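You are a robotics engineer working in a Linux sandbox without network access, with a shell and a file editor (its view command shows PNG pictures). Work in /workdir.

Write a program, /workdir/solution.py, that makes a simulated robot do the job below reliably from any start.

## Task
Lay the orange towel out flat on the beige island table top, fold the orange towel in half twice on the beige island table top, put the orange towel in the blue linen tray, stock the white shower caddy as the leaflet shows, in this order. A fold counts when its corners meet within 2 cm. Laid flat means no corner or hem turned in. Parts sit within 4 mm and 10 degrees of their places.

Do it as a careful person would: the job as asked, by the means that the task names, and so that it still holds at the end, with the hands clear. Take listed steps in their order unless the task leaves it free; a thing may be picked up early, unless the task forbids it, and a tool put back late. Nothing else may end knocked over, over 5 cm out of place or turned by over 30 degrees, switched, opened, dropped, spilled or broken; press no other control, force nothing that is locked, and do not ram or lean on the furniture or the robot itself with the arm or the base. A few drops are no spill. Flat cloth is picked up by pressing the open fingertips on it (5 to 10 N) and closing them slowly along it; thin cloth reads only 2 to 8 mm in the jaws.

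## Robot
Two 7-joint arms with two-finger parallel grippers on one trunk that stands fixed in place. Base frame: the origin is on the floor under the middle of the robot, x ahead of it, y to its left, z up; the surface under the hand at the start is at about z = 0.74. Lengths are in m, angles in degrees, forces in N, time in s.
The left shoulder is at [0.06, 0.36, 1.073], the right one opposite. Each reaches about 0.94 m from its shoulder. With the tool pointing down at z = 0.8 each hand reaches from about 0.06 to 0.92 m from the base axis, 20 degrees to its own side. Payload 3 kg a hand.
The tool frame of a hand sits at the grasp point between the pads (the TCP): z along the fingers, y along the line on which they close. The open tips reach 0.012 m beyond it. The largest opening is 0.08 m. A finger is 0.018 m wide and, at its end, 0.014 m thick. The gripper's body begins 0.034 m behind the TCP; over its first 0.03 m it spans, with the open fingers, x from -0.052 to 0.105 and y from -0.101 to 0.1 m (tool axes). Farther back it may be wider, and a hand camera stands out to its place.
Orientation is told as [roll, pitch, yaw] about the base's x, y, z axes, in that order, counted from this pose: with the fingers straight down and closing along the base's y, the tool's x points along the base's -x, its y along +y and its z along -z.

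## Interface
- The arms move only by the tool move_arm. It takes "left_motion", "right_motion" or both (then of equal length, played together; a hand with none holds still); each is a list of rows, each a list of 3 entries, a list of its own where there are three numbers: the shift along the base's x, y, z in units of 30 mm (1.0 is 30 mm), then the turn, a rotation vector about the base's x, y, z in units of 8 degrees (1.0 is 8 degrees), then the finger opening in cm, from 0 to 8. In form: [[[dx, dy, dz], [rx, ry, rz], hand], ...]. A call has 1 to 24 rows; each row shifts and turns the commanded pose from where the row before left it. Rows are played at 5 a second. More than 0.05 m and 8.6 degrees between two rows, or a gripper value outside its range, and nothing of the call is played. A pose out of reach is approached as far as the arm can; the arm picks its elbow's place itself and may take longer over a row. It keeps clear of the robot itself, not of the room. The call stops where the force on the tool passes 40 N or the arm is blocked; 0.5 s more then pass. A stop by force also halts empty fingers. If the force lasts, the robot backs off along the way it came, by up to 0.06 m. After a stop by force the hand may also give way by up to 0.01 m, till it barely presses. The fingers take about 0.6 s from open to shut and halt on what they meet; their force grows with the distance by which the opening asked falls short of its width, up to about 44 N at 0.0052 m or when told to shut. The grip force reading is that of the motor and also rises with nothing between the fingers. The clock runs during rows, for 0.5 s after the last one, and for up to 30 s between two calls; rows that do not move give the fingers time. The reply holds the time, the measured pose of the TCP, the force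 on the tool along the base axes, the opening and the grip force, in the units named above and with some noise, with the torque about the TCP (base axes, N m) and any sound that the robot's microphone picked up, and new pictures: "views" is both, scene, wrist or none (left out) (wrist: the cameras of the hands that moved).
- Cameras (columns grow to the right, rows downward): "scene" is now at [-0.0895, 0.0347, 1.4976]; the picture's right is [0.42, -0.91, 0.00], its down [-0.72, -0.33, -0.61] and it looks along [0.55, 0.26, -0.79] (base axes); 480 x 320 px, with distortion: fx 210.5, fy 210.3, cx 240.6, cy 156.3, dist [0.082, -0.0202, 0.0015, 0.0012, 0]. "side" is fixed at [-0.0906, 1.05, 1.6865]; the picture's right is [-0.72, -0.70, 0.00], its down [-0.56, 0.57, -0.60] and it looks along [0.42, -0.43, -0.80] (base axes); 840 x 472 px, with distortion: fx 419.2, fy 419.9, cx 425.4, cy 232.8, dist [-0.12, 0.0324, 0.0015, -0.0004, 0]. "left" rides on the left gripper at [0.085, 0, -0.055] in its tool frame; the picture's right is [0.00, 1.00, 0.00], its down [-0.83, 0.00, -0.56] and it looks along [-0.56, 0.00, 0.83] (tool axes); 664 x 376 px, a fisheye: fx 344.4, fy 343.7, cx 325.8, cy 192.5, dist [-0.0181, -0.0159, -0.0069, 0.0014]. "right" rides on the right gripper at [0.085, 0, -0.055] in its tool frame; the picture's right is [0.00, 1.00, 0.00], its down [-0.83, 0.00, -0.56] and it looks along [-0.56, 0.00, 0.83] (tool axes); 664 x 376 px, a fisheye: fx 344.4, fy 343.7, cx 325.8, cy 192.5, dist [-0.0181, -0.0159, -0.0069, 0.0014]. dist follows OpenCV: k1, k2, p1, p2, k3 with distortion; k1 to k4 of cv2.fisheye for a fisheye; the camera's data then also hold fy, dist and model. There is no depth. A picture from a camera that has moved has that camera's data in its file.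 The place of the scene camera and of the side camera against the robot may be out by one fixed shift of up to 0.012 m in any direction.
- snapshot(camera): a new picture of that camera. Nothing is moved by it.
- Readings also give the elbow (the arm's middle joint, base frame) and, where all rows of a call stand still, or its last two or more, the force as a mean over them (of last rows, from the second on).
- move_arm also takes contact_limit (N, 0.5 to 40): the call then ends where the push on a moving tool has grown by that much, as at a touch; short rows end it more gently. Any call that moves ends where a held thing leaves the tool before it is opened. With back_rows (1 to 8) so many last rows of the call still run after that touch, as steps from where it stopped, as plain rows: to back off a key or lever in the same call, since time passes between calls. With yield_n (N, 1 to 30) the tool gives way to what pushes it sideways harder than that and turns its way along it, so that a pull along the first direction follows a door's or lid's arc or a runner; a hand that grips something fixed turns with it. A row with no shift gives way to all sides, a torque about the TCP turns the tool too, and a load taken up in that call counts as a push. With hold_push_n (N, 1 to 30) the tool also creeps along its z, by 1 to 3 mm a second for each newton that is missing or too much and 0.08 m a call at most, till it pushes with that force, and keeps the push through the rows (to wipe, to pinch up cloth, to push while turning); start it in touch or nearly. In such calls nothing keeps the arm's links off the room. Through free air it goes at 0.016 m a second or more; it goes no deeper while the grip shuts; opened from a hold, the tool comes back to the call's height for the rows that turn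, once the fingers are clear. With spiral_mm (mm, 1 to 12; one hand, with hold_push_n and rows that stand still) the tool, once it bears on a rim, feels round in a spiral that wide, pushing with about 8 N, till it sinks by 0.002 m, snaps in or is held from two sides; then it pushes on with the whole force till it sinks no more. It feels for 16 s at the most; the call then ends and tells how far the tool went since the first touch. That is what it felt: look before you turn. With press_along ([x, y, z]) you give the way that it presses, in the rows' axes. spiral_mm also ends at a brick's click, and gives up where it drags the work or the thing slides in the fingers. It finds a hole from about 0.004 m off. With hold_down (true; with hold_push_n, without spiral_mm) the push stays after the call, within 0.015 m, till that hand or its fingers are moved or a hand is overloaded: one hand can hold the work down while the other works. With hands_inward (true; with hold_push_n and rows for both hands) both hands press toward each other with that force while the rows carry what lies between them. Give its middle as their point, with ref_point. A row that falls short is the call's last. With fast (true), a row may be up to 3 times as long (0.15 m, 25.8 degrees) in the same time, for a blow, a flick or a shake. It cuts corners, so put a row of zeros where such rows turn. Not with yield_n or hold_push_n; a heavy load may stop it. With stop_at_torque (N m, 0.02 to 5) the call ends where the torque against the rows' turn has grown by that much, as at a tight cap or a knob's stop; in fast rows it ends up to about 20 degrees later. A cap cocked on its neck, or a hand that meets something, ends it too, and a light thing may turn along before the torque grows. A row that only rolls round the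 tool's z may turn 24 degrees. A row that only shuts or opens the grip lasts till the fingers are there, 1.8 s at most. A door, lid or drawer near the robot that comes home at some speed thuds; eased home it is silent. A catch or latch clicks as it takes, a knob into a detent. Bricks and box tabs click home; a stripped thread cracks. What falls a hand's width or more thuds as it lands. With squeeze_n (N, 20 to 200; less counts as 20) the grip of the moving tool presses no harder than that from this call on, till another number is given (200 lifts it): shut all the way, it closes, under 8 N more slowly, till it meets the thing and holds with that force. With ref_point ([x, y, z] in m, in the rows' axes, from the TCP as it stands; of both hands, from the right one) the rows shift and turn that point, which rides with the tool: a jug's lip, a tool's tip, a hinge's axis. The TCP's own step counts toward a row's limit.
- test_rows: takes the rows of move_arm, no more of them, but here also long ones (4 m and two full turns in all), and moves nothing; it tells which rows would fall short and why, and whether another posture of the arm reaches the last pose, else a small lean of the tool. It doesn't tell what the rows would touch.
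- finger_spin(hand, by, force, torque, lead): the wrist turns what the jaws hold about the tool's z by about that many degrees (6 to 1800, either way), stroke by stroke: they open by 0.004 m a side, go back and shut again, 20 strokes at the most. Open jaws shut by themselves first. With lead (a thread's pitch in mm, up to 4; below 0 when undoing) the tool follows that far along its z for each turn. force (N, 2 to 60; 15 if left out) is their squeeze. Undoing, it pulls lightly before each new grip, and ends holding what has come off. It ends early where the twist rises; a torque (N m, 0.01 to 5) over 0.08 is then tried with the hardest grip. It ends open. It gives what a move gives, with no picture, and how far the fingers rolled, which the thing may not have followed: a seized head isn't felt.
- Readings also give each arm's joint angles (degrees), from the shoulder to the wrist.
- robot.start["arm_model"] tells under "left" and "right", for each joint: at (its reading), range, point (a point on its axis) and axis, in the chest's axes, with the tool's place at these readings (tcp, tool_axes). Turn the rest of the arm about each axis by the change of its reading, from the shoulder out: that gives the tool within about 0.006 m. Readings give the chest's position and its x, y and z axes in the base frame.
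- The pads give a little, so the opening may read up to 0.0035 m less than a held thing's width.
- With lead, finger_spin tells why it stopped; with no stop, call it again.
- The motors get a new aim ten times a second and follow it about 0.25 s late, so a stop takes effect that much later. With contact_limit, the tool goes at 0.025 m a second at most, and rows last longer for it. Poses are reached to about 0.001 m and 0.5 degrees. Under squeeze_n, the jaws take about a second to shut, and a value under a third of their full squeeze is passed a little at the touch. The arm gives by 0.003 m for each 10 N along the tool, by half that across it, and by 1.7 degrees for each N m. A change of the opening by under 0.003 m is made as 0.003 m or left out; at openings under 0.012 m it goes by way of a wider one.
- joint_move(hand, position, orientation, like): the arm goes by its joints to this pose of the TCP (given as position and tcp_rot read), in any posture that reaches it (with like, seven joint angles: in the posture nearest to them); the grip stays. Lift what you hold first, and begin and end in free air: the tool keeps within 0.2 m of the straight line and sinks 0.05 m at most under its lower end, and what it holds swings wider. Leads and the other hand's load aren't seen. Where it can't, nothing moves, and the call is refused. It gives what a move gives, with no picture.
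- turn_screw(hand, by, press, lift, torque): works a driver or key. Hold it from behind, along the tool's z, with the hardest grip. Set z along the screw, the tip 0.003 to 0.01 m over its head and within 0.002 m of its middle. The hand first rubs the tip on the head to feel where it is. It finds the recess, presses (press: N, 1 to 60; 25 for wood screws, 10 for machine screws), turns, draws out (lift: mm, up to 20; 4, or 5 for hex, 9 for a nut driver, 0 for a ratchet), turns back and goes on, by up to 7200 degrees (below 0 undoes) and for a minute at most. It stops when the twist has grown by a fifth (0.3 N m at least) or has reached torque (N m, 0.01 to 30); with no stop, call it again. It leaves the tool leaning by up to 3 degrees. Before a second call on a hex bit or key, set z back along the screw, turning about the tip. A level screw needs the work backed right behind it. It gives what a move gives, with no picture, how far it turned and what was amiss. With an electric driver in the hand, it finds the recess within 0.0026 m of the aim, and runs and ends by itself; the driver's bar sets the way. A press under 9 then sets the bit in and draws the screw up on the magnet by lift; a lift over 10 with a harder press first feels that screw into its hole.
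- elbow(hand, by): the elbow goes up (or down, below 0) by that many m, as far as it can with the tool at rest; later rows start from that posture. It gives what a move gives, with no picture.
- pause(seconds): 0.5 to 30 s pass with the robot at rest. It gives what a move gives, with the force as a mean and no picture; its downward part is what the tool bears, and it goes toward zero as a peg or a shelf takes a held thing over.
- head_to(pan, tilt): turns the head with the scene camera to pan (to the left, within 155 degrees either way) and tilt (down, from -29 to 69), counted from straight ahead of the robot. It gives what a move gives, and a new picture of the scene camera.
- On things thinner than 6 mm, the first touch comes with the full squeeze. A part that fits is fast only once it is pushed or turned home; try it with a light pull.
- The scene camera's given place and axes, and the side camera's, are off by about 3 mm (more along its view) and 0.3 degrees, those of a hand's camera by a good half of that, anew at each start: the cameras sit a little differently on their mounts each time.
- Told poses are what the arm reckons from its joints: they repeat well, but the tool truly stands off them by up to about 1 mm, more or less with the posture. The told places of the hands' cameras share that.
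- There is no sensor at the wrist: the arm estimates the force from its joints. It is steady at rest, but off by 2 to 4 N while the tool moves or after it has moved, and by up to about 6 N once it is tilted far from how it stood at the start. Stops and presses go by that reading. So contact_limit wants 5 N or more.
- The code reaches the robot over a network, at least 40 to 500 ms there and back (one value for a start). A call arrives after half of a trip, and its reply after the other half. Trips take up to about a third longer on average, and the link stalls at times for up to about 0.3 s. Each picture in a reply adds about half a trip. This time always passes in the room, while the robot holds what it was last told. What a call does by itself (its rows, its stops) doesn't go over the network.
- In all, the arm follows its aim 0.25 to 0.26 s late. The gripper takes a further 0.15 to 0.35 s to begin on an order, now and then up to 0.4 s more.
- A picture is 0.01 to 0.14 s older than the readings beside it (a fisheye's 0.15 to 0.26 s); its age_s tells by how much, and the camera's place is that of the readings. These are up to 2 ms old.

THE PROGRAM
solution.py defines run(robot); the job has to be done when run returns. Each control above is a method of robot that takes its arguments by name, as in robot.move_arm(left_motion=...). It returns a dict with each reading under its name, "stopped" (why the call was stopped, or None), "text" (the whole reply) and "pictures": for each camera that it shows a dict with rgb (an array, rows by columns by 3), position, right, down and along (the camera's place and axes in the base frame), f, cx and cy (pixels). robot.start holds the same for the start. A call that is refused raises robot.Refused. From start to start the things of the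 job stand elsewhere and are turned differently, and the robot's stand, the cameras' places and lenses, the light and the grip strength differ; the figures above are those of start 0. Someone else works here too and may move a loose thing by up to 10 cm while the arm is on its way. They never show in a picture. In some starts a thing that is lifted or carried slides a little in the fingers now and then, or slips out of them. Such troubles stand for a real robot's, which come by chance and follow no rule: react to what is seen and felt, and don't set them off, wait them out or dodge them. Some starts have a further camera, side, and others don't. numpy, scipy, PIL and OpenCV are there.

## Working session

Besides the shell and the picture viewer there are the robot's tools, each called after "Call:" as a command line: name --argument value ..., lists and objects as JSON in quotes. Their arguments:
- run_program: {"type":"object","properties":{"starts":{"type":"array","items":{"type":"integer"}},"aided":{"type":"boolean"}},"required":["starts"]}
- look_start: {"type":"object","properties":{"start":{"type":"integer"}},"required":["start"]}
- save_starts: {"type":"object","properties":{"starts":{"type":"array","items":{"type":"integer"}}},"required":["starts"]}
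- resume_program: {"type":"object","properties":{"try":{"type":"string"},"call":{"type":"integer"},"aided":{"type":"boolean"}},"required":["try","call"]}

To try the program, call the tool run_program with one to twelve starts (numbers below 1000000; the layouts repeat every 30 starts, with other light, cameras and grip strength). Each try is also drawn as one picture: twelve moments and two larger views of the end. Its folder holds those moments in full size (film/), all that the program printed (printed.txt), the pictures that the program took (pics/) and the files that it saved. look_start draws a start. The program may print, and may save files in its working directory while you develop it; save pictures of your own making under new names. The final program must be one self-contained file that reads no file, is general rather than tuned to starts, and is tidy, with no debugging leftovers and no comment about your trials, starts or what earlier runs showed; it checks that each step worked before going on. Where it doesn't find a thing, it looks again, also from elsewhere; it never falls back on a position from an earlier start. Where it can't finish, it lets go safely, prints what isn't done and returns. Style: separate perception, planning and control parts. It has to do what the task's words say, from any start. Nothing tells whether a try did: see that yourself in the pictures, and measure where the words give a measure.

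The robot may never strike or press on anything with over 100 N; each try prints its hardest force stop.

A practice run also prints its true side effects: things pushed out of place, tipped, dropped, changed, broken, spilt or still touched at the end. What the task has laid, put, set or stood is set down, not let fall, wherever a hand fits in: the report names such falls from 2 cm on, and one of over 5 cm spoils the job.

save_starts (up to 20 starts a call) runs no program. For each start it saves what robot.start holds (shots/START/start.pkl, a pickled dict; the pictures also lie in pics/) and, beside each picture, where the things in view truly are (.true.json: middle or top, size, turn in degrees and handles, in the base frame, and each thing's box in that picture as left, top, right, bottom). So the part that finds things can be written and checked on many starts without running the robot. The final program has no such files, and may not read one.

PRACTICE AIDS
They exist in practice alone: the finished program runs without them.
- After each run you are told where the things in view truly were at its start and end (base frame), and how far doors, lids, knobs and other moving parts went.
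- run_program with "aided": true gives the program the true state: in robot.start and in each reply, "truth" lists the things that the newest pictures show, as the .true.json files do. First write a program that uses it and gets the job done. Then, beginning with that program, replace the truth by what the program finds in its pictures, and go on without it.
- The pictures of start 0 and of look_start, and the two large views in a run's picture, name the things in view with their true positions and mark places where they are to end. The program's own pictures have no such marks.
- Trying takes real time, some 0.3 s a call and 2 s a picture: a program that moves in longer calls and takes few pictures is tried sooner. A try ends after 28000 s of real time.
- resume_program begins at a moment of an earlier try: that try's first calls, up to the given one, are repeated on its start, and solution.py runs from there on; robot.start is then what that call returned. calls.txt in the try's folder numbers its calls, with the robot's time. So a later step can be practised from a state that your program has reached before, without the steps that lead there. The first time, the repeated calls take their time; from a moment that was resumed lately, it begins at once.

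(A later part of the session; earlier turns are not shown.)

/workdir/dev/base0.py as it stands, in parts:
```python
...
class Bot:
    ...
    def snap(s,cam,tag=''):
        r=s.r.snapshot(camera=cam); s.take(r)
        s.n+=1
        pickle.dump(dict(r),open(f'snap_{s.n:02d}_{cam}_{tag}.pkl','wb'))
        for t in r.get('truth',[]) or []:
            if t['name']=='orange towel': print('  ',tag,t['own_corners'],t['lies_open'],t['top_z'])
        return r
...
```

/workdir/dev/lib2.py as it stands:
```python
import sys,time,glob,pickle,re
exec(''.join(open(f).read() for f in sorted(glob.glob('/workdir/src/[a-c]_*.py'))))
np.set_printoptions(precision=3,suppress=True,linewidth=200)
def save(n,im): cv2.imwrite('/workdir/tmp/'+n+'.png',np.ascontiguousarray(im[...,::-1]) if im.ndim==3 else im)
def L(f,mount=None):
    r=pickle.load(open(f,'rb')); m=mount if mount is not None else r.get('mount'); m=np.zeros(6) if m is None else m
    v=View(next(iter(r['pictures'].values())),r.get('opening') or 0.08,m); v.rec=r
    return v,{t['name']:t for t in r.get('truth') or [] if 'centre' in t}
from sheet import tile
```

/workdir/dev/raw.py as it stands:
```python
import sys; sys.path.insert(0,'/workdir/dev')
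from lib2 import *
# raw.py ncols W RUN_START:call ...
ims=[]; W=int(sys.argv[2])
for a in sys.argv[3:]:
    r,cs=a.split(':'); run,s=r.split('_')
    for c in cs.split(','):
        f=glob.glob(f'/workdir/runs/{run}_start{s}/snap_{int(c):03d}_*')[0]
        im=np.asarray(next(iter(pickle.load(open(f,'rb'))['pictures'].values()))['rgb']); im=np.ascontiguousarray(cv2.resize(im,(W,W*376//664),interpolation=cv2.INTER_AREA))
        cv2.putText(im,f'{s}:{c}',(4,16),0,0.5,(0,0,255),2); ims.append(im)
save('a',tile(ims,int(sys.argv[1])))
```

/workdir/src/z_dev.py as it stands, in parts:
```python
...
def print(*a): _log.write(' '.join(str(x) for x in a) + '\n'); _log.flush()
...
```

```bash
cd /workdir; cat > dev/rounds.py <<'E'
import re,glob,sys,numpy as np
# one line for each round of lay_flat
for d in [d for p in sys.argv[1:] for d in sorted(glob.glob('/workdir/runs/'+p))]:
    L=open(d+'/log.txt').read().split('\n'); cur=None; t=0; snap=None; print('==',d[-3:])
    for l in L:
        m=re.search(r' t=(\d+) ',l)
        if m: t=int(m[1])
        m=re.match(r'\s+(\d+) snap \w+ \w* (\[\[.*\]\]) ([\d.]+)',l)
        if m: snap=(int(m[1]),np.array(eval(m[2])),float(m[3]))
        if l.startswith(('> take_diagonal','> take_corners')) and (cur is None or 'corn' not in cur or 'diag' in l or True):
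            if cur is None: cur=f'{t} [{snap[0]} open={snap[2]}]'
            cur+=' '+l[7:11]
        if cur is None: continue
        if l.startswith('> take_lowest_corner'): cur+=' '+l.split()[2][0]
        if l.startswith('< take_lowest_corner'): cur+=l.split()[2][1:4]
        if l.startswith('> take_short_hem'): cur+=' hem'
        if l.startswith('< stretch'): cur+=' s'+l.split()[2][1:5]
        if l.startswith('> draw_over'): cur+=' draw'
        if l.startswith('Laying'): print(' ',cur,f'[{snap[0]}] !',l.split(': ',1)[1][:44]); cur=None
        if l.startswith('< pull_in'): print(' ',cur,f'-> [{snap[0]}] open={snap[2]}'); cur=None
        if l.startswith('Runtime'): cur=None
E
python dev/rounds.py '074*'
```

```text
== 270
  60 [37 open=0.24] diag l.52 hem s.543 draw s.231 -> [93] open=0.99
  226 [118 open=0.46] diag l.49 hem s.497 draw s.242 -> [174] open=0.87
  342 [174 open=0.87] diag l.51 hem s.526 draw s.231 -> [234] open=0.96
  462 [234 open=0.96] diag l.53 hem s.562 draw s.229 -> [303] open=1.0
== 273
  114 [76 open=0.24] diag l.51 hem s.542 draw s.218 -> [134] open=0.99
== 275
  211 [127 open=0.24] diag l.51 hem s.526 draw s.221 -> [185] open=0.99
== 276
  63 [37 open=0.24] diag l.51 hem s.532 [66] ! the corner next to the held one does not sho
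  149 [78 open=0.2] diag l [93] ! the fingers did not get hold of the cloth
  237 [118 open=0.19] diag l.43 r.48 hem s.491 [164] ! the corner next to the held one does not sho
  356 [176 open=0.27] diag l.32 r.53 hem s.525 draw s.215 -> [253] open=1.0
  627 [294 open=0.28] corn draw s.267 -> [317] open=0.24
== 279
  57 [37 open=0.24] diag l.51 hem s.545 draw s.216 -> [93] open=0.98
== 281
  114 [78 open=0.24] diag l.50 hem s.547 draw s.223 -> [134] open=0.98
  380 [223 open=0.27] diag l.25 r.28 l.34 r.30 [291] ! the towel does not come to hang by a corner
  526 [308 open=0.24] diag r.35 l.53 hem s.551 draw s.217 -> [381] open=0.61
== 282
  50 [37 open=0.24] diag l.51 hem s.538 draw s.238 -> [93] open=0.97
  158 [93 open=0.97] corn s.238 corn [113] ! the right hand lost what it held
  237 [126 open=0.26] diag l.40 r.53 hem s.592 [172] ! no large orange thing is in view
  338 [184 open=0.35] diag l.53 hem s.559 draw s.217 -> [240] open=0.71
  446 [240 open=0.71] diag l.53 [258] ! the right hand lost what it held
  507 [272 open=0.3] diag l.45 r.53 hem s.568 [318] ! the corner next to the held one does not sho
== 284
  113 [79 open=0.24] diag l.50 hem s.530 draw s.217 -> [135] open=0.99
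  307 [178 open=0.27] corn s.192 corn draw s.184 -> [213] open=0.28
  380 [213 open=0.28] diag r.25 l.33 r.27 l.38 [278] ! the towel does not come to hang by a corner
  539 [298 open=0.2] diag l.36 r.28 l.34 r.27 [363] ! the towel does not come to hang by a corner
  687 [380 open=0.17] diag [380] ! the fingers did not get hold of the cloth
== 285
  54 [37 open=0.24] diag l.50 hem s.529 [66] ! stopped in row 13 (right hand): the held thi
  136 [81 open=0.45] diag l.51 hem s.490 draw s.229 -> [137] open=0.5
  241 [137 open=0.5] diag l.36 r.52 hem s.563 draw s.207 -> [213] open=0.41
  387 [213 open=0.41] diag l.53 hem s.556 draw s.234 -> [280] open=1.0
  610 [315 open=0.27] diag l.48 hem s.451 [329] ! the hands do not hold the two ends of a diag
== 286
  53 [37 open=0.24] diag l.53 [51] ! the right hand lost what it held
  109 [65 open=0.26] diag l.49 hem [79] ! the left hand lost what it held
  171 [98 open=0.25] diag l.44 r.46 l.53 hem s.564 [161] ! the left hand fell short of its goal
  321 [174 open=0.33] diag l.47 r.51 hem s.514 [220] ! the corner next to the held one does not sho
  428 [232 open=0.24] diag l.53 hem s.569 draw s.217 -> [290] open=0.77
  541 [290 open=0.77] diag l.53 hem s.562 draw s.220 -> [346] open=0.82
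== 288
  48 [37 open=0.24] diag l.50 hem s.484 draw s.219 -> [93] open=1.0
  281 [158 open=0.24] diag l.50 hem s.463 [172] ! the hands do not hold the two ends of a diag
  335 [186 open=0.31] diag l.53 hem s.465 [200] ! the hands do not hold the two ends of a diag
  399 [217 open=0.34] diag l.46 r.45 l.53 hem s.544 draw s.222 -> [320] open=0.67
== 289
  120 [77 open=0.24] diag l.51 hem s.539 draw s.221 -> [142] open=0.99
```

```bash
cd /workdir; python dev/raw.py 4 330 074_270:106,174,234 074_281:381 074_282:93,240 074_285:137,213 074_286:290,346 074_288:320 074_282:172
```

```text
(no output)
```

View /workdir/tmp/a.png

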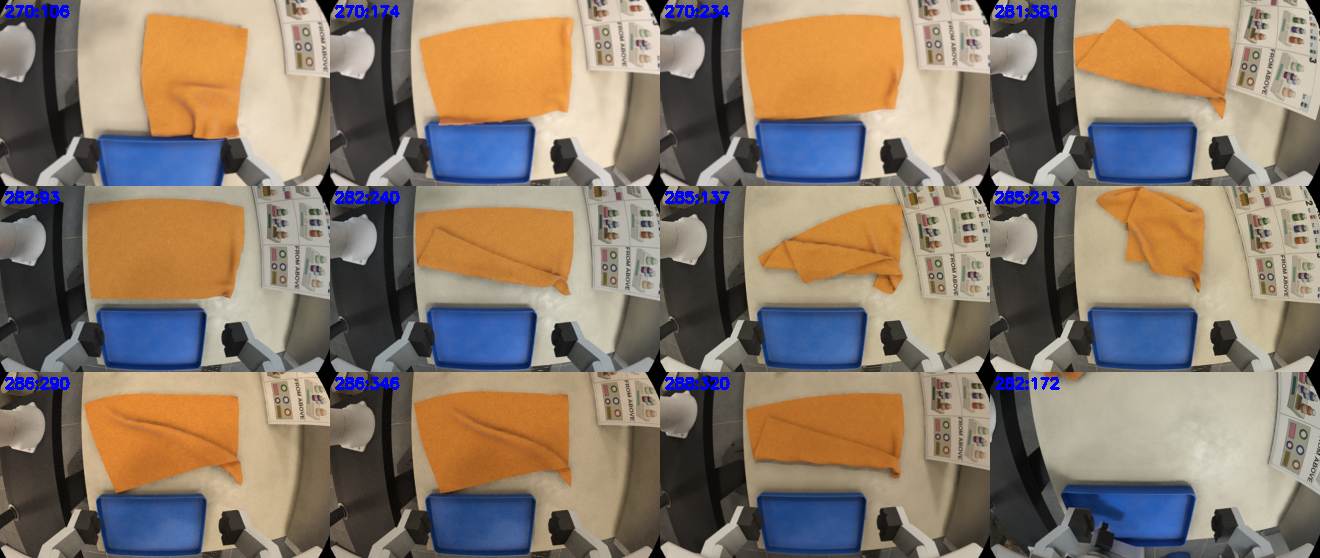

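```bash
cd /workdir; for s in 276 288 282; do ls runs/074_start$s/ | grep -E "snap.*(lowest|short)" | sed -E 's/snap_0*([0-9]+)_.*take_(.).*/\1\2/' | tr '\n' ' '; echo; done; python dev/raw.py 4 330 074_276:66,164 074_282:318 074_286:220 074_288:164,169,192,197 074_285:326 074_282:155,93,184
```

```text
47l 51l 66s 89l 93l 128l 132l 145l 149l 164s 186l 190l 203l 207l 222s 
47l 51l 66s 168l 172l 196l 200l 227l 231l 244l 248l 265l 269l 284s 330l 334l 349s 
47l 51l 66s 136l 140l 153l 157l 172s 194l 198l 213s 254l 258l 282l 286l 299l 303l 318s 342l 346l 359l 363l Traceback (most recent call last):
  File "/workdir/dev/raw.py", line 8, in <module>
    f=glob.glob(f'/workdir/runs/{run}_start{s}/snap_{int(c):03d}_*')[0]
      ~~~~~~~~~~~~~~~~~~~~~~~~~~~~~~~~~~~~~~~~~~~~~~~~~~~~~~~~~~~~~~^^^
IndexError: list index out of range
```

```bash
cd /workdir; python dev/raw.py 4 330 074_276:66,164 074_282:318 074_286:220 074_288:168,172,196,200 074_282:153,157,184 074_288:66; grep -E "^> pinch_corner|^> take_diagonal" runs/074_start{270,286,285}/log.txt | grep -A1 diagonal | grep pinch_c | sed -E 's/runs.074_start//; s/.log.txt:> pinch_corner//; s/real.*//' | tr '\n' ';'
```

```text
270 left C([0.643 0.257] 144 1) ;270 left C([0.458 0.411] -51 3) ;270 left C([0.317 0.373] -36 2) ;270 left C([0.291 0.405] -40 3) ;286 left C([0.64  0.254] 143 4) ;286 left C([0.612 0.374] -110 3) ;286 left C([0.347 0.313] 13 6) ;286 left C([0.344 0.426] -32 19) ;286 left C([0.622 0.301] -155 9) ;286 left C([0.295 0.404] -32 5) ;286 left C([0.753 0.429] -129 1) ;285 left C([0.641 0.255] 144 4) ;285 left C([0.571 0.222] -172 13) ;285 left C([0.675 0.192] 21 7) ;285 left C([0.445 0.27 ] 39 9) ;285 left C([0.553 0.304] 152 6) ;285 right C([0.567 0.155] 154 3) ;
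```

View /workdir/tmp/a.png

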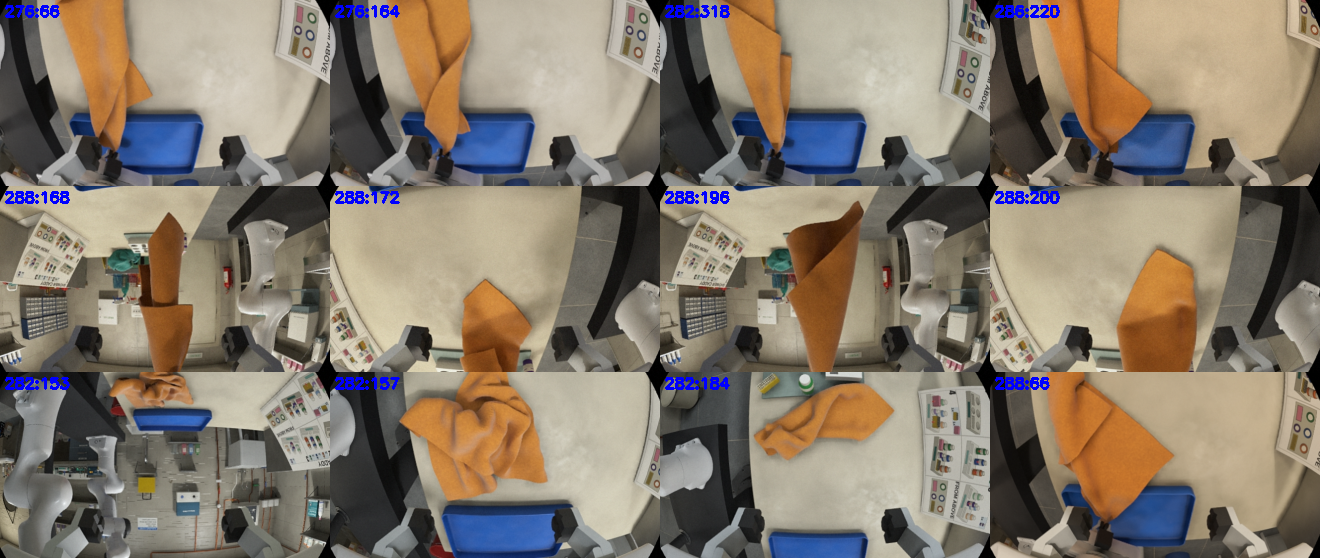

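```bash
cd /workdir; wc -l src/*.py; cat src/e_towel.py
```

```text
   250 src/a_head.py
   632 src/b_see.py
   198 src/c_plan.py
   252 src/c_stock.py
   160 src/d_arms.py
   371 src/e_towel.py
   240 src/f_caddy.py
    19 src/g_run.py
    87 src/z_dev.py
  2209 total
class TowelWork:
    """Laying the towel flat, folding it and putting it in the tray."""

    LAYER = 0.004
    GRIP_ASIDE = -0.025  # the folded stack is held nearer to its open side, so that its corners are held too
    TRAIL_SKEW = -6  # held off its middle, it trails askew by this much
    PINCHES = {1: (0.055, 8), 2: (0.051, 18)}  # by layers: the opening and the push in N

    def __init__(self, arms, table):
        self.arms, self.table, self.spot = arms, table, table.spot

    def do(self):
        """Lay the towel flat, fold it twice and put it in the tray; where a step fails, begin again."""
        for _ in range(6):
            sheet = self.lay_flat()
            try:
                half = self.turn_quarter(self.fold(sheet, layers=1, aside=0.0))
                return self.put_in_tray(self.fold(half, layers=2, aside=-0.015))
            except Trouble as trouble:
                print(f"Beginning again with the towel: {trouble}")
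                self.gather()
        raise Trouble("the towel could not be folded and put in the tray")

    # ---- Small skills --------------------------------------------------------------------------------

    def look(self, near, distance=0.48, z=TABLE_Z + 0.004):
        """The towel's outline from above, by the hand that gets the steeper view."""
        arms = self.arms
        for hand in INWARD:
            if arms.is_wound(hand):
                arms.unwind(hand, self.table.rest(hand))
        for _ in range(3):
            poses = {hand: viewpoint(hand, at_height(near, z), 90 * side, distance) for hand, side in INWARD.items()}
            handicap = {LEFT: float(near[1] < self.table.lane - 0.12), RIGHT: 0.1}
            hand = min(poses, key=lambda either: INWARD[either] * poses[either][1][1, 2] + handicap[either])
            if norm((arms.place(OTHER[hand]) - poses[hand][0])[:2]) < 0.25:
                arms.travel({OTHER[hand]: self.table.rest(OTHER[hand])}, grip=OPEN, within=0.1)
            arms.travel({hand: poses[hand], OTHER[hand]: self.table.rest(OTHER[hand])}, grip=OPEN, within=0.1)
            outline = Outline(arms.look(hand), "orange", z)
            if not outline.hidden.any() or norm((outline.middle - near)[:2]) < 0.04:
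                break
            near = outline.middle
        return outline

    def find(self):
        """The towel's outline, wherever on the table it lies."""
        for near in (self.spot(0.24, 0.02, 0), self.table.tray.middle, self.spot(0.2, 0.3, 0), self.spot(0.5, -0.1, 0)):
            try:
                return self.look(near)
            except Trouble as trouble:
                print(f"Looking for the towel elsewhere: {trouble}")
        raise Trouble("the towel is not to be seen")

    def pinch(self, poses, layers=1):
        """Press the open fingertips on the cloth and close them along it, till they hold all its layers."""
        arms, hands, (opening, push) = self.arms, list(poses), self.PINCHES[layers]
        poses = {hand: (at_height(place, self.pressing_height(layers)), rotation) for hand, (place, rotation) in poses.items()}
        arms.travel({hand: raised(pose, 0.06) for hand, pose in poses.items()}, height=0.88, grip=opening, within=0.012)
        for attempt in range(3):
            arms.move({hand: raised(pose, 0.025) for hand, pose in poses.items()}, grip=opening, within=0.015)
            arms.move(poses, contact_limit=12)
            jolted = arms.fingers(hands, [opening] * (2 + layers) + [SHUT] * 2, hold_push_n=push + 3 * attempt)
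            if not jolted and self.has_layers(hands, layers, 0.0012 if layers == 1 else 0.0004 + 0.0007 * attempt):
                return
            arms.fingers(hands, [SHUT, opening, opening], hold_push_n=push)
            opening += 0.003
        arms.move({hand: raised(arms.pose(hand), 0.05) for hand in hands})
        raise Trouble("the fingers did not get hold of the cloth")

    def pressing_height(self, layers):
        return TABLE_Z + 0.0135 + layers * 0.0046

    def has_layers(self, hands, layers, slack):
        """Whether the hands hold cloth, the right one all layers; under the left one a crease joins them."""
        return all(self.arms.opening(hand) > (layers if hand == RIGHT else 1) * self.LAYER - max(slack, 0.0012 * (hand == LEFT))
                   for hand in hands)

    def check_layers(self, hands, layers):
        if not self.has_layers(hands, layers, 0.0018):
            raise Trouble("a layer of the towel slipped out of the fingers")

    def pinch_corner(self, hand, corner):
        """Pinch a corner, turned from its bisector as far as it takes to keep clear of the other hand."""
        for change in (0, 20, -20, 40, -40):
            grasp = corner_grasp(hand, corner, change)
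            if self.arms.reaches(hand, [raised(grasp, height) for height in (0.16, 0.13, 0.1, 0.07, 0.04, 0.01)]):
                return self.pinch({hand: grasp})
        raise Trouble(f"the {hand} hand cannot get at the corner")

    def release(self, hands, openings=(0.04,)):
        self.arms.fingers(hands, openings)
        self.arms.move({hand: raised(self.arms.pose(hand), 0.08) for hand in hands}, within=0.05)

    def stretch(self, goal):
        """Move the hands apart till the cloth between them is taut; returns their distance."""
        self.arms.move(goal, contact_limit=5, within=0.05)
        return norm(self.arms.place(LEFT) - self.arms.place(RIGHT))

    def slide(self, start, end, yaw, turn_by=0.0, layers=1):
        """Press the open fingertips on the cloth and take it along over the table."""
        arms = self.arms
        start, end = (at_height(place, self.pressing_height(layers)) for place in (start, end))
        hand = min(INWARD, key=lambda either: strain(either, (end, tool())) + 0.01 * (either == RIGHT))
        yaw = min(yaw, yaw - 180, yaw + 180, key=lambda either: abs(either + turn_by / 2 - middle_yaw(hand, end)))
        first = (start, tool(yaw) if turn_by else pressing(hand, end, yaw, 0)[1])
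        arms.travel({hand: raised(first, 0.06), OTHER[hand]: self.table.rest(OTHER[hand])}, height=0.88, grip=OPEN)
        arms.follow(hand, raised(first, 0.012), first)
        arms.fingers([hand], [OPEN] * 3, hold_push_n=7)
        arms.follow(hand, (at_height(end, arms.place(hand)[2]), turn(turn_by * Z) @ first[1]), step=0.01, hold_push_n=7)
        arms.follow(hand, raised(arms.pose(hand), 0.08), within=0.05)

    def gather(self):
        """Lay whatever cloth the hands hold down in the lane, and let go."""
        arms = self.arms
        hands = [hand for hand in INWARD if arms.holds(hand)]
        for hand in set(INWARD) - set(hands):
            arms.fingers([hand], [OPEN])
            arms.unwind(hand, self.table.rest(hand))
        if any(arms.place(hand)[2] > TABLE_Z + 0.04 for hand in hands):
            def goal(ahead, z):
                middle = self.spot(ahead, 0, z)
                return apart(middle, 0.2) if len(hands) == 2 else {hands[0]: eased(hands[0], middle, 90 * INWARD[hands[0]])}

            arms.move({hand: raised(arms.pose(hand), max(0.0, 1.0 - arms.place(hand)[2])) for hand in hands},
                      goal(0.25, 1.25), goal(0.3, 1.15), goal(0.12, 0.80), within=0.1)
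        if hands:
            self.release(hands)

    # ---- Laying it flat ------------------------------------------------------------------------------

    def lay_flat(self):
        """Draw the towel up over the table's edge by a short hem till it lies flat; returns its rectangle.

        A corner that was pinched on the wrong face comes out twisted.  The trailing corners come out
        clean, though, and by way of them the far corners get clean too.
        """
        outline = None
        for _ in range(10):
            try:
                outline = outline or self.find()
                sheet, near_hem = flat_sheet(outline), short_hem(outline, 0, self.table)
                if sheet:
                    return sheet
                if near_hem:
                    self.take_corners(near_hem, -45)
                    self.lay_toward_robot()
                    outline = self.look(self.spot(0.16, 0, 0))
                far_hem = short_hem(outline, 180, self.table)
                if far_hem:
                    self.take_corners(far_hem, 45)
                else:
                    self.take_short_hem(self.take_diagonal(outline))
                self.draw_over_edge(45 if far_hem else (45, 0))
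                outline = self.pull_in()
            except Trouble as trouble:
                print(f"Laying the towel flat, once more: {trouble}")
                self.gather()
                outline = None
        raise Trouble("the towel could not be laid flat")

    def take_diagonal(self, outline):
        """Pick the towel up and pass it from hand to hand by its lowest corner, till they hold a diagonal."""
        arms = self.arms
        holder, corner = first_hold(outline, self.table)
        arms.travel({OTHER[holder]: self.table.rest(OTHER[holder])})
        self.pinch_corner(holder, corner)
        for _ in range(4):
            length = self.take_lowest_corner(holder)
            arms.move({hand: raised(arms.pose(hand), 0.04 if hand == holder else 0.12) for hand in INWARD})
            if length > 0.48:
                return length
            arms.move(apart(self.spot(0.16, -0.05 * INWARD[holder], 1.27), 0.2), within=0.05)
            arms.fingers([holder], [OPEN])
            arms.follow(holder, raised(arms.pose(holder), 0.05), self.table.rest(holder), within=0.05)
            holder = OTHER[holder]
        raise Trouble("the towel does not come to hang by a corner")

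    def take_lowest_corner(self, holder):
        """Trail the hanging towel's end on the table and pinch it; returns how far down it hung."""
        arms, spot, taker, away = self.arms, self.spot, OTHER[holder], -INWARD[holder]
        yaw, aside = -90 * away, min(-0.015 - 0.095 * away, SHOULDERS[LEFT][1] - self.table.lane)
        arms.follow(holder, raised(arms.pose(holder), 0.06))
        arms.move({holder: eased(holder, spot(0.2, -0.03, max(1.0, arms.place(holder)[2])), lean_and_yaw(holder, arms.pose(holder))[1]),
                   taker: arms.pose(taker)},
                  {holder: eased(holder, spot(0.16, aside, 1.33), yaw), taker: viewpoint(taker, spot(0.16, aside, 0.92), -yaw, 0.42, 75)},
                  within=0.06)
        arms.wait(holder, 4)
        length = hanging_length(arms.look(taker), arms.place(holder))
        held = spot(0.16, aside + (0.16 + 0.38 * length) * away, TABLE_Z + max(0.12, length - 0.18))
        arms.follow(holder, eased(holder, spot(0.16, aside, TABLE_Z + length + 0.03), yaw), eased(holder, held, yaw), step=0.03)
        view = arms.look_from(taker, viewpoint(taker, spot(0.16, aside + 0.06 * away, TABLE_Z), -yaw, 0.31, 20))
        tails = [corner for corner in Outline(view, "orange", TABLE_Z + 0.005).corners()
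                 if (held - corner.tip)[1] * away > 0.08 and self.table.is_free(corner.tip)]
        if not tails:
            raise Trouble("the trailing corner does not show")
        self.pinch_corner(taker, min(tails, key=lambda corner: corner.tip[1] * away + 0.0008 * corner.flaw))
        return length

    def take_short_hem(self, length):
        """Lay the stretched diagonal down so that the free corners spread out, and take the nearer one."""
        arms, spot = self.arms, self.spot

        def diagonal(ahead, z, size, aside=-0.27, yaw=90):
            end = spot(ahead, aside, z)
            return {RIGHT: eased(RIGHT, end, yaw), LEFT: eased(LEFT, end + turn(20 * X) @ Y * size, -90)}

        arms.move(diagonal(0.30, 1.03, length - 0.08, -0.25))
        size = self.stretch(diagonal(0.30, 1.02, length + 0.06, -0.32)) - 0.02
        if size < 0.45:
            raise Trouble("the hands do not hold the two ends of a diagonal")
        arms.move(diagonal(0.39, 0.97, size), diagonal(0.38, 0.92, size), diagonal(0.28, 0.81, size),
                  diagonal(0.15, 0.80, size, yaw=60), step=0.03, within=0.05)
        held = arms.place(RIGHT)
        arms.follow(LEFT, eased(LEFT, spot(0.12, 0.18, 0.90), -90), eased(LEFT, spot(0.10, 0.15, 0.84), -90))
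        self.release([LEFT], [0.06])
        view = arms.look_from(LEFT, viewpoint(LEFT, spot(0.27, -0.05, TABLE_Z), -90, 0.34, 20), grip=OPEN)
        flaps = [corner for corner in Outline(view, "orange", TABLE_Z + 0.004).corners() if self.table.is_free(corner.tip)
                 and corner.tip[0] > held[0] + 0.07 and abs(norm((corner.tip - held)[:2]) - 0.25) < 0.055]
        if not flaps:
            raise Trouble("the corner next to the held one does not show")
        self.pinch_corner(LEFT, max(flaps, key=lambda corner: corner.tip[0] - 0.002 * corner.flaw))
        arms.move({hand: raised(arms.pose(hand), 0.05) for hand in INWARD}, apart(spot(0.22, -0.14, 0.95), 0.22, 25),
                  apart(spot(0.2, -0.09, 1.1), 0.19, 30), within=0.05)

    def take_corners(self, hem, splay):
        arms = self.arms
        self.pinch({hand: corner_grasp(hand, corner) for hand, corner in hem.items()})
        gap = norm(arms.place(LEFT) - arms.place(RIGHT))
        arms.move({hand: raised(arms.pose(hand), 0.05) for hand in hem}, apart(self.spot(0.18, 0, 1.0), gap - 0.02, splay), within=0.05)

    def hang(self, splay):
        """Let the towel hang from the hem between the hands, and pull that hem taut; returns the hands' distance."""
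        self.arms.move(apart(self.spot(0.18, 0, 1.27), 0.19, splay), within=0.05)
        self.arms.wait(LEFT, 3)
        gap = self.stretch(apart(self.spot(0.18, 0, 1.27), 0.32, splay)) - 0.006
        if gap > 0.29:
            raise Trouble("the hands do not hold the two ends of a short hem")
        return gap

    def lay_toward_robot(self):
        """Trail the free hem over the table, so that it lies straight with its corners in reach of both hands."""
        gap = self.hang(-30)
        self.arms.move(apart(self.spot(0.42, 0, 1.23), gap, -30), within=0.1)
        self.arms.move(*(apart(self.spot(ahead, 0, z), gap, -30) for ahead, z in
                         ((0.34, 1.185), (0.12, 1.12), (0.04, 1.0), (0.03, 0.88), (0.06, 0.79))), step=0.03, within=0.05)
        self.release(list(INWARD))

    def draw_over_edge(self, splay):
        """Hang the towel before the table and draw it up over the front edge, which smooths it."""
        arms, spot, gap = self.arms, self.spot, self.hang(splay)
        arms.move(apart(spot(-0.04, 0, 1.27), gap, splay), step=0.03)
        arms.wait(LEFT, 3)
        farthest = max(ahead for ahead in np.arange(0.2, 0.44, 0.01)
                       if all(pose[1][2, 2] < -0.99 for pose in apart(spot(ahead, 0, 0.765), gap, splay).values()))
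        arc = [spot(radius * np.cos(np.radians(angle)), 0, TABLE_Z + radius * np.sin(np.radians(angle)))
               for angle, radius in ((95, 0.32), (70, 0.29), (45, 0.28), (22, 0.28))]
        arms.move(*(apart(middle, gap, splay) for middle in (*arc, spot(farthest - 0.03, 0, 0.78), spot(farthest, 0, 0.76))), step=0.03)
        arms.fingers(list(INWARD), [SHUT] * 2, hold_push_n=4)
        arms.move({hand: (arms.place(hand) - Y * side * 0.004, arms.pose(hand)[1]) for hand, side in INWARD.items()},
                  grip=0.055, step=0.002, hold_push_n=4)
        self.release(list(INWARD), [0.055])

    def pull_in(self):
        """Slide the towel on till none of it hangs over the front edge; returns its outline."""
        edge, lane = self.table.edge, self.table.lane
        reach = max(x for x in np.arange(0.4, 1.0, 0.01) for hand in INWARD
                    if not strain(hand, (np.array([x, lane, 0.755]), tool(0, -20))))
        for _ in range(4):
            outline = self.look(self.spot(0.24, 0, 0))
            far = np.percentile(outline.points[:, 0], 88)
            if outline.points[:, 0].min() > edge or far > edge + TOWEL_LENGTH + 0.03:
                break
            shift = max(0.012, edge + TOWEL_LENGTH + 0.012 - far)
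            x = min(far - 0.05, reach - shift)
            across = outline.points[np.abs(outline.points[:, 0] - x) < 0.02, 1]
            self.slide(np.array([x, (across.min() + across.max()) / 2, 0]), np.array([x + shift, lane, 0]), 0)
        return outline

    # ---- Folding it ----------------------------------------------------------------------------------

    def fold(self, sheet, layers, aside):
        """Pinch up the middle line, let both halves hang before the table and draw them up over its edge."""
        arms, spot, hands = self.arms, self.spot, list(INWARD)
        half, gap = sheet.size[0] / 2, max(0.178, sheet.size[1] - 0.056)
        middle = sheet.middle
        self.pinch(along_crease(at_height(middle, 0.76), gap, yaw=sheet.yaw), layers)
        gap = norm(arms.place(LEFT) - arms.place(RIGHT)) - 0.001
        top, low, pitch = TABLE_Z + half + 0.04, 0.828, 50

        def crease(ahead, z, angle):
            return along_crease(spot(ahead, aside, z), gap, angle)

        arms.move(along_crease(at_height(middle, 0.85), gap, yaw=sheet.yaw), crease(middle[0] - self.table.edge, top, 0),
                  crease(0.07, top, 30), step=0.03)
        self.check_layers(hands, layers)
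        arms.move(crease(-0.03, top, pitch), crease(-0.03, low + 0.01, pitch), step=0.035)
        arms.move(*(crease(ahead, low, pitch) for ahead in np.linspace(0.015, half + 0.02, 4)), step=0.02)
        self.check_layers(hands, layers)
        arms.move(crease(half + 0.06, 0.785, 20), crease(half + 0.085, 0.768 + 0.004 * layers, 10), step=0.03)
        arms.fingers(hands, [0.03])
        ahead = half + (0.125 if layers == 1 else 0.085)
        arms.move(crease(ahead, 0.775 + 0.004 * layers, 10), crease(ahead, 0.86, 10), step=0.02, within=0.05)
        size = (half + 0.0125 * (layers - 1), sheet.size[1] + 0.003)
        return self.measure(spot(half / 2 + 0.085, aside, 0), size, 2 * layers)

    def turn_quarter(self, sheet):
        """Turn the once folded towel so that its hems point to the tray."""
        place = self.spot(0.24, 0.02, 0)
        self.slide(sheet.middle, place, sheet.yaw - 90, 96 - sheet.yaw, layers=2)
        return self.measure(place, (TOWEL_WIDTH - 0.005, TOWEL_LENGTH / 2 + 0.002), layers=2)

    def measure(self, near, size, layers, slack=0.008):
        outline = self.look(near, 0.38, TABLE_Z + self.LAYER * (layers / 2 + 0.5))
        sheet = folded_sheet(outline, np.array(size), slack, 0.0125 if layers == 2 else 0.025)
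        if layers == 4 and not 0.0062 < overhang(outline.view, sheet) < 0.0147:
            raise Trouble("the four corners lie too far apart")
        return sheet

    # ---- Putting it away -----------------------------------------------------------------------------

    def put_in_tray(self, stack):
        """Take the stack by the end at which its corners meet, and trail it into the tray lengthwise."""
        arms, place = self.arms, stack.middle + Y * 0.06
        self.slide(stack.middle, place, 90, layers=4)
        arms.travel({LEFT: self.table.rest(LEFT)})
        tray = survey_table(arms, [self.table.tray.middle[:2]]).tray
        toe, outward = self.take_end(place, stack.size)
        width, way = arms.opening(RIGHT), tray.yaw + self.TRAIL_SKEW

        def in_tray(ahead, z, opening=width):
            return by_toe(at_height(tray.middle + toward(way) * ahead + toward(way + 90) * self.GRIP_ASIDE, z), way, 0, opening)

        arms.follow(RIGHT, *(by_toe(at_height(toe - toward(outward) * back, z), outward, 18, width)
                             for back, z in ((0, 0.79), (0.02, 0.87), (0.02, 0.95), (0, 1.0))), step=0.025, within=0.05)
        arms.follow(RIGHT, in_tray(-0.13, 1.0), step=0.03)
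        arms.wait(RIGHT, 3)
        self.check_layers([RIGHT], 3.5)
        arms.follow(RIGHT, *(in_tray(ahead, z) for ahead, z in ((-0.13, 0.96), (-0.12, 0.935), (-0.06, 0.89), (0.0, 0.83),
                                                               (0.035, 0.79), (0.05, 0.767))), step=0.015)
        self.spread(lambda opening: in_tray(0.05, 0.767, opening))
        stack = self.measure(tray.middle, stack.size[::-1], layers=6, slack=0.012)
        if Solid(tray.middle, (*TRAY_SIZE / 2, 1), tray.rotation).distance(stack.corners).max() > 0:
            raise Trouble("the towel hangs over the tray's rim")

    def take_end(self, place, size):
        """Hold the stack down with one fingertip and sweep its end up against it with the other; returns where and which way."""
        arms = self.arms
        for push in (10, 12, 14):
            stack = self.measure(place, size, layers=4)
            toe = at_height(stack.middle + stack.rotation @ (self.GRIP_ASIDE, 0.068 - stack.size[1] / 2, 0), TABLE_Z + 0.017)
            outward = stack.yaw - 90
            first = by_toe(toe, outward, 10, OPEN)
            arms.travel({LEFT: self.table.rest(LEFT)})
            arms.travel({RIGHT: raised(first, 0.05)}, height=0.88, grip=OPEN, within=0.012)
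            arms.follow(RIGHT, raised(first, 0.015))
            arms.follow(RIGHT, first, contact_limit=12)
            arms.fingers([RIGHT], [OPEN] * 4, hold_push_n=push)
            toe, openings = toe + arms.place(RIGHT) - first[0], np.linspace(OPEN, 0.018, 15)[1:]
            sweep = [by_toe(toe, outward, np.interp(opening, (0.035, OPEN), (18, 10)), opening) for opening in openings]
            if arms.grip_along(RIGHT, sweep + sweep[-1:] * 2, [*openings, SHUT, SHUT], hold_push_n=push):
                arms.fingers([RIGHT], [SHUT] * 2)
            if self.has_layers([RIGHT], 4, 0.003):
                return toe, outward
            self.spread(functools.partial(by_toe, toe + Z * 0.004, outward, 14))
        raise Trouble("the fingers did not get hold of all the layers")

    def spread(self, pose_at):
        """Let go of the stack's end with the rear fingertip standing still, so that the end unrolls."""
        openings = np.linspace(0.02, OPEN, 7)
        self.arms.grip_along(RIGHT, [pose_at(opening) for opening in openings], openings)
        self.release([RIGHT], [OPEN])
```

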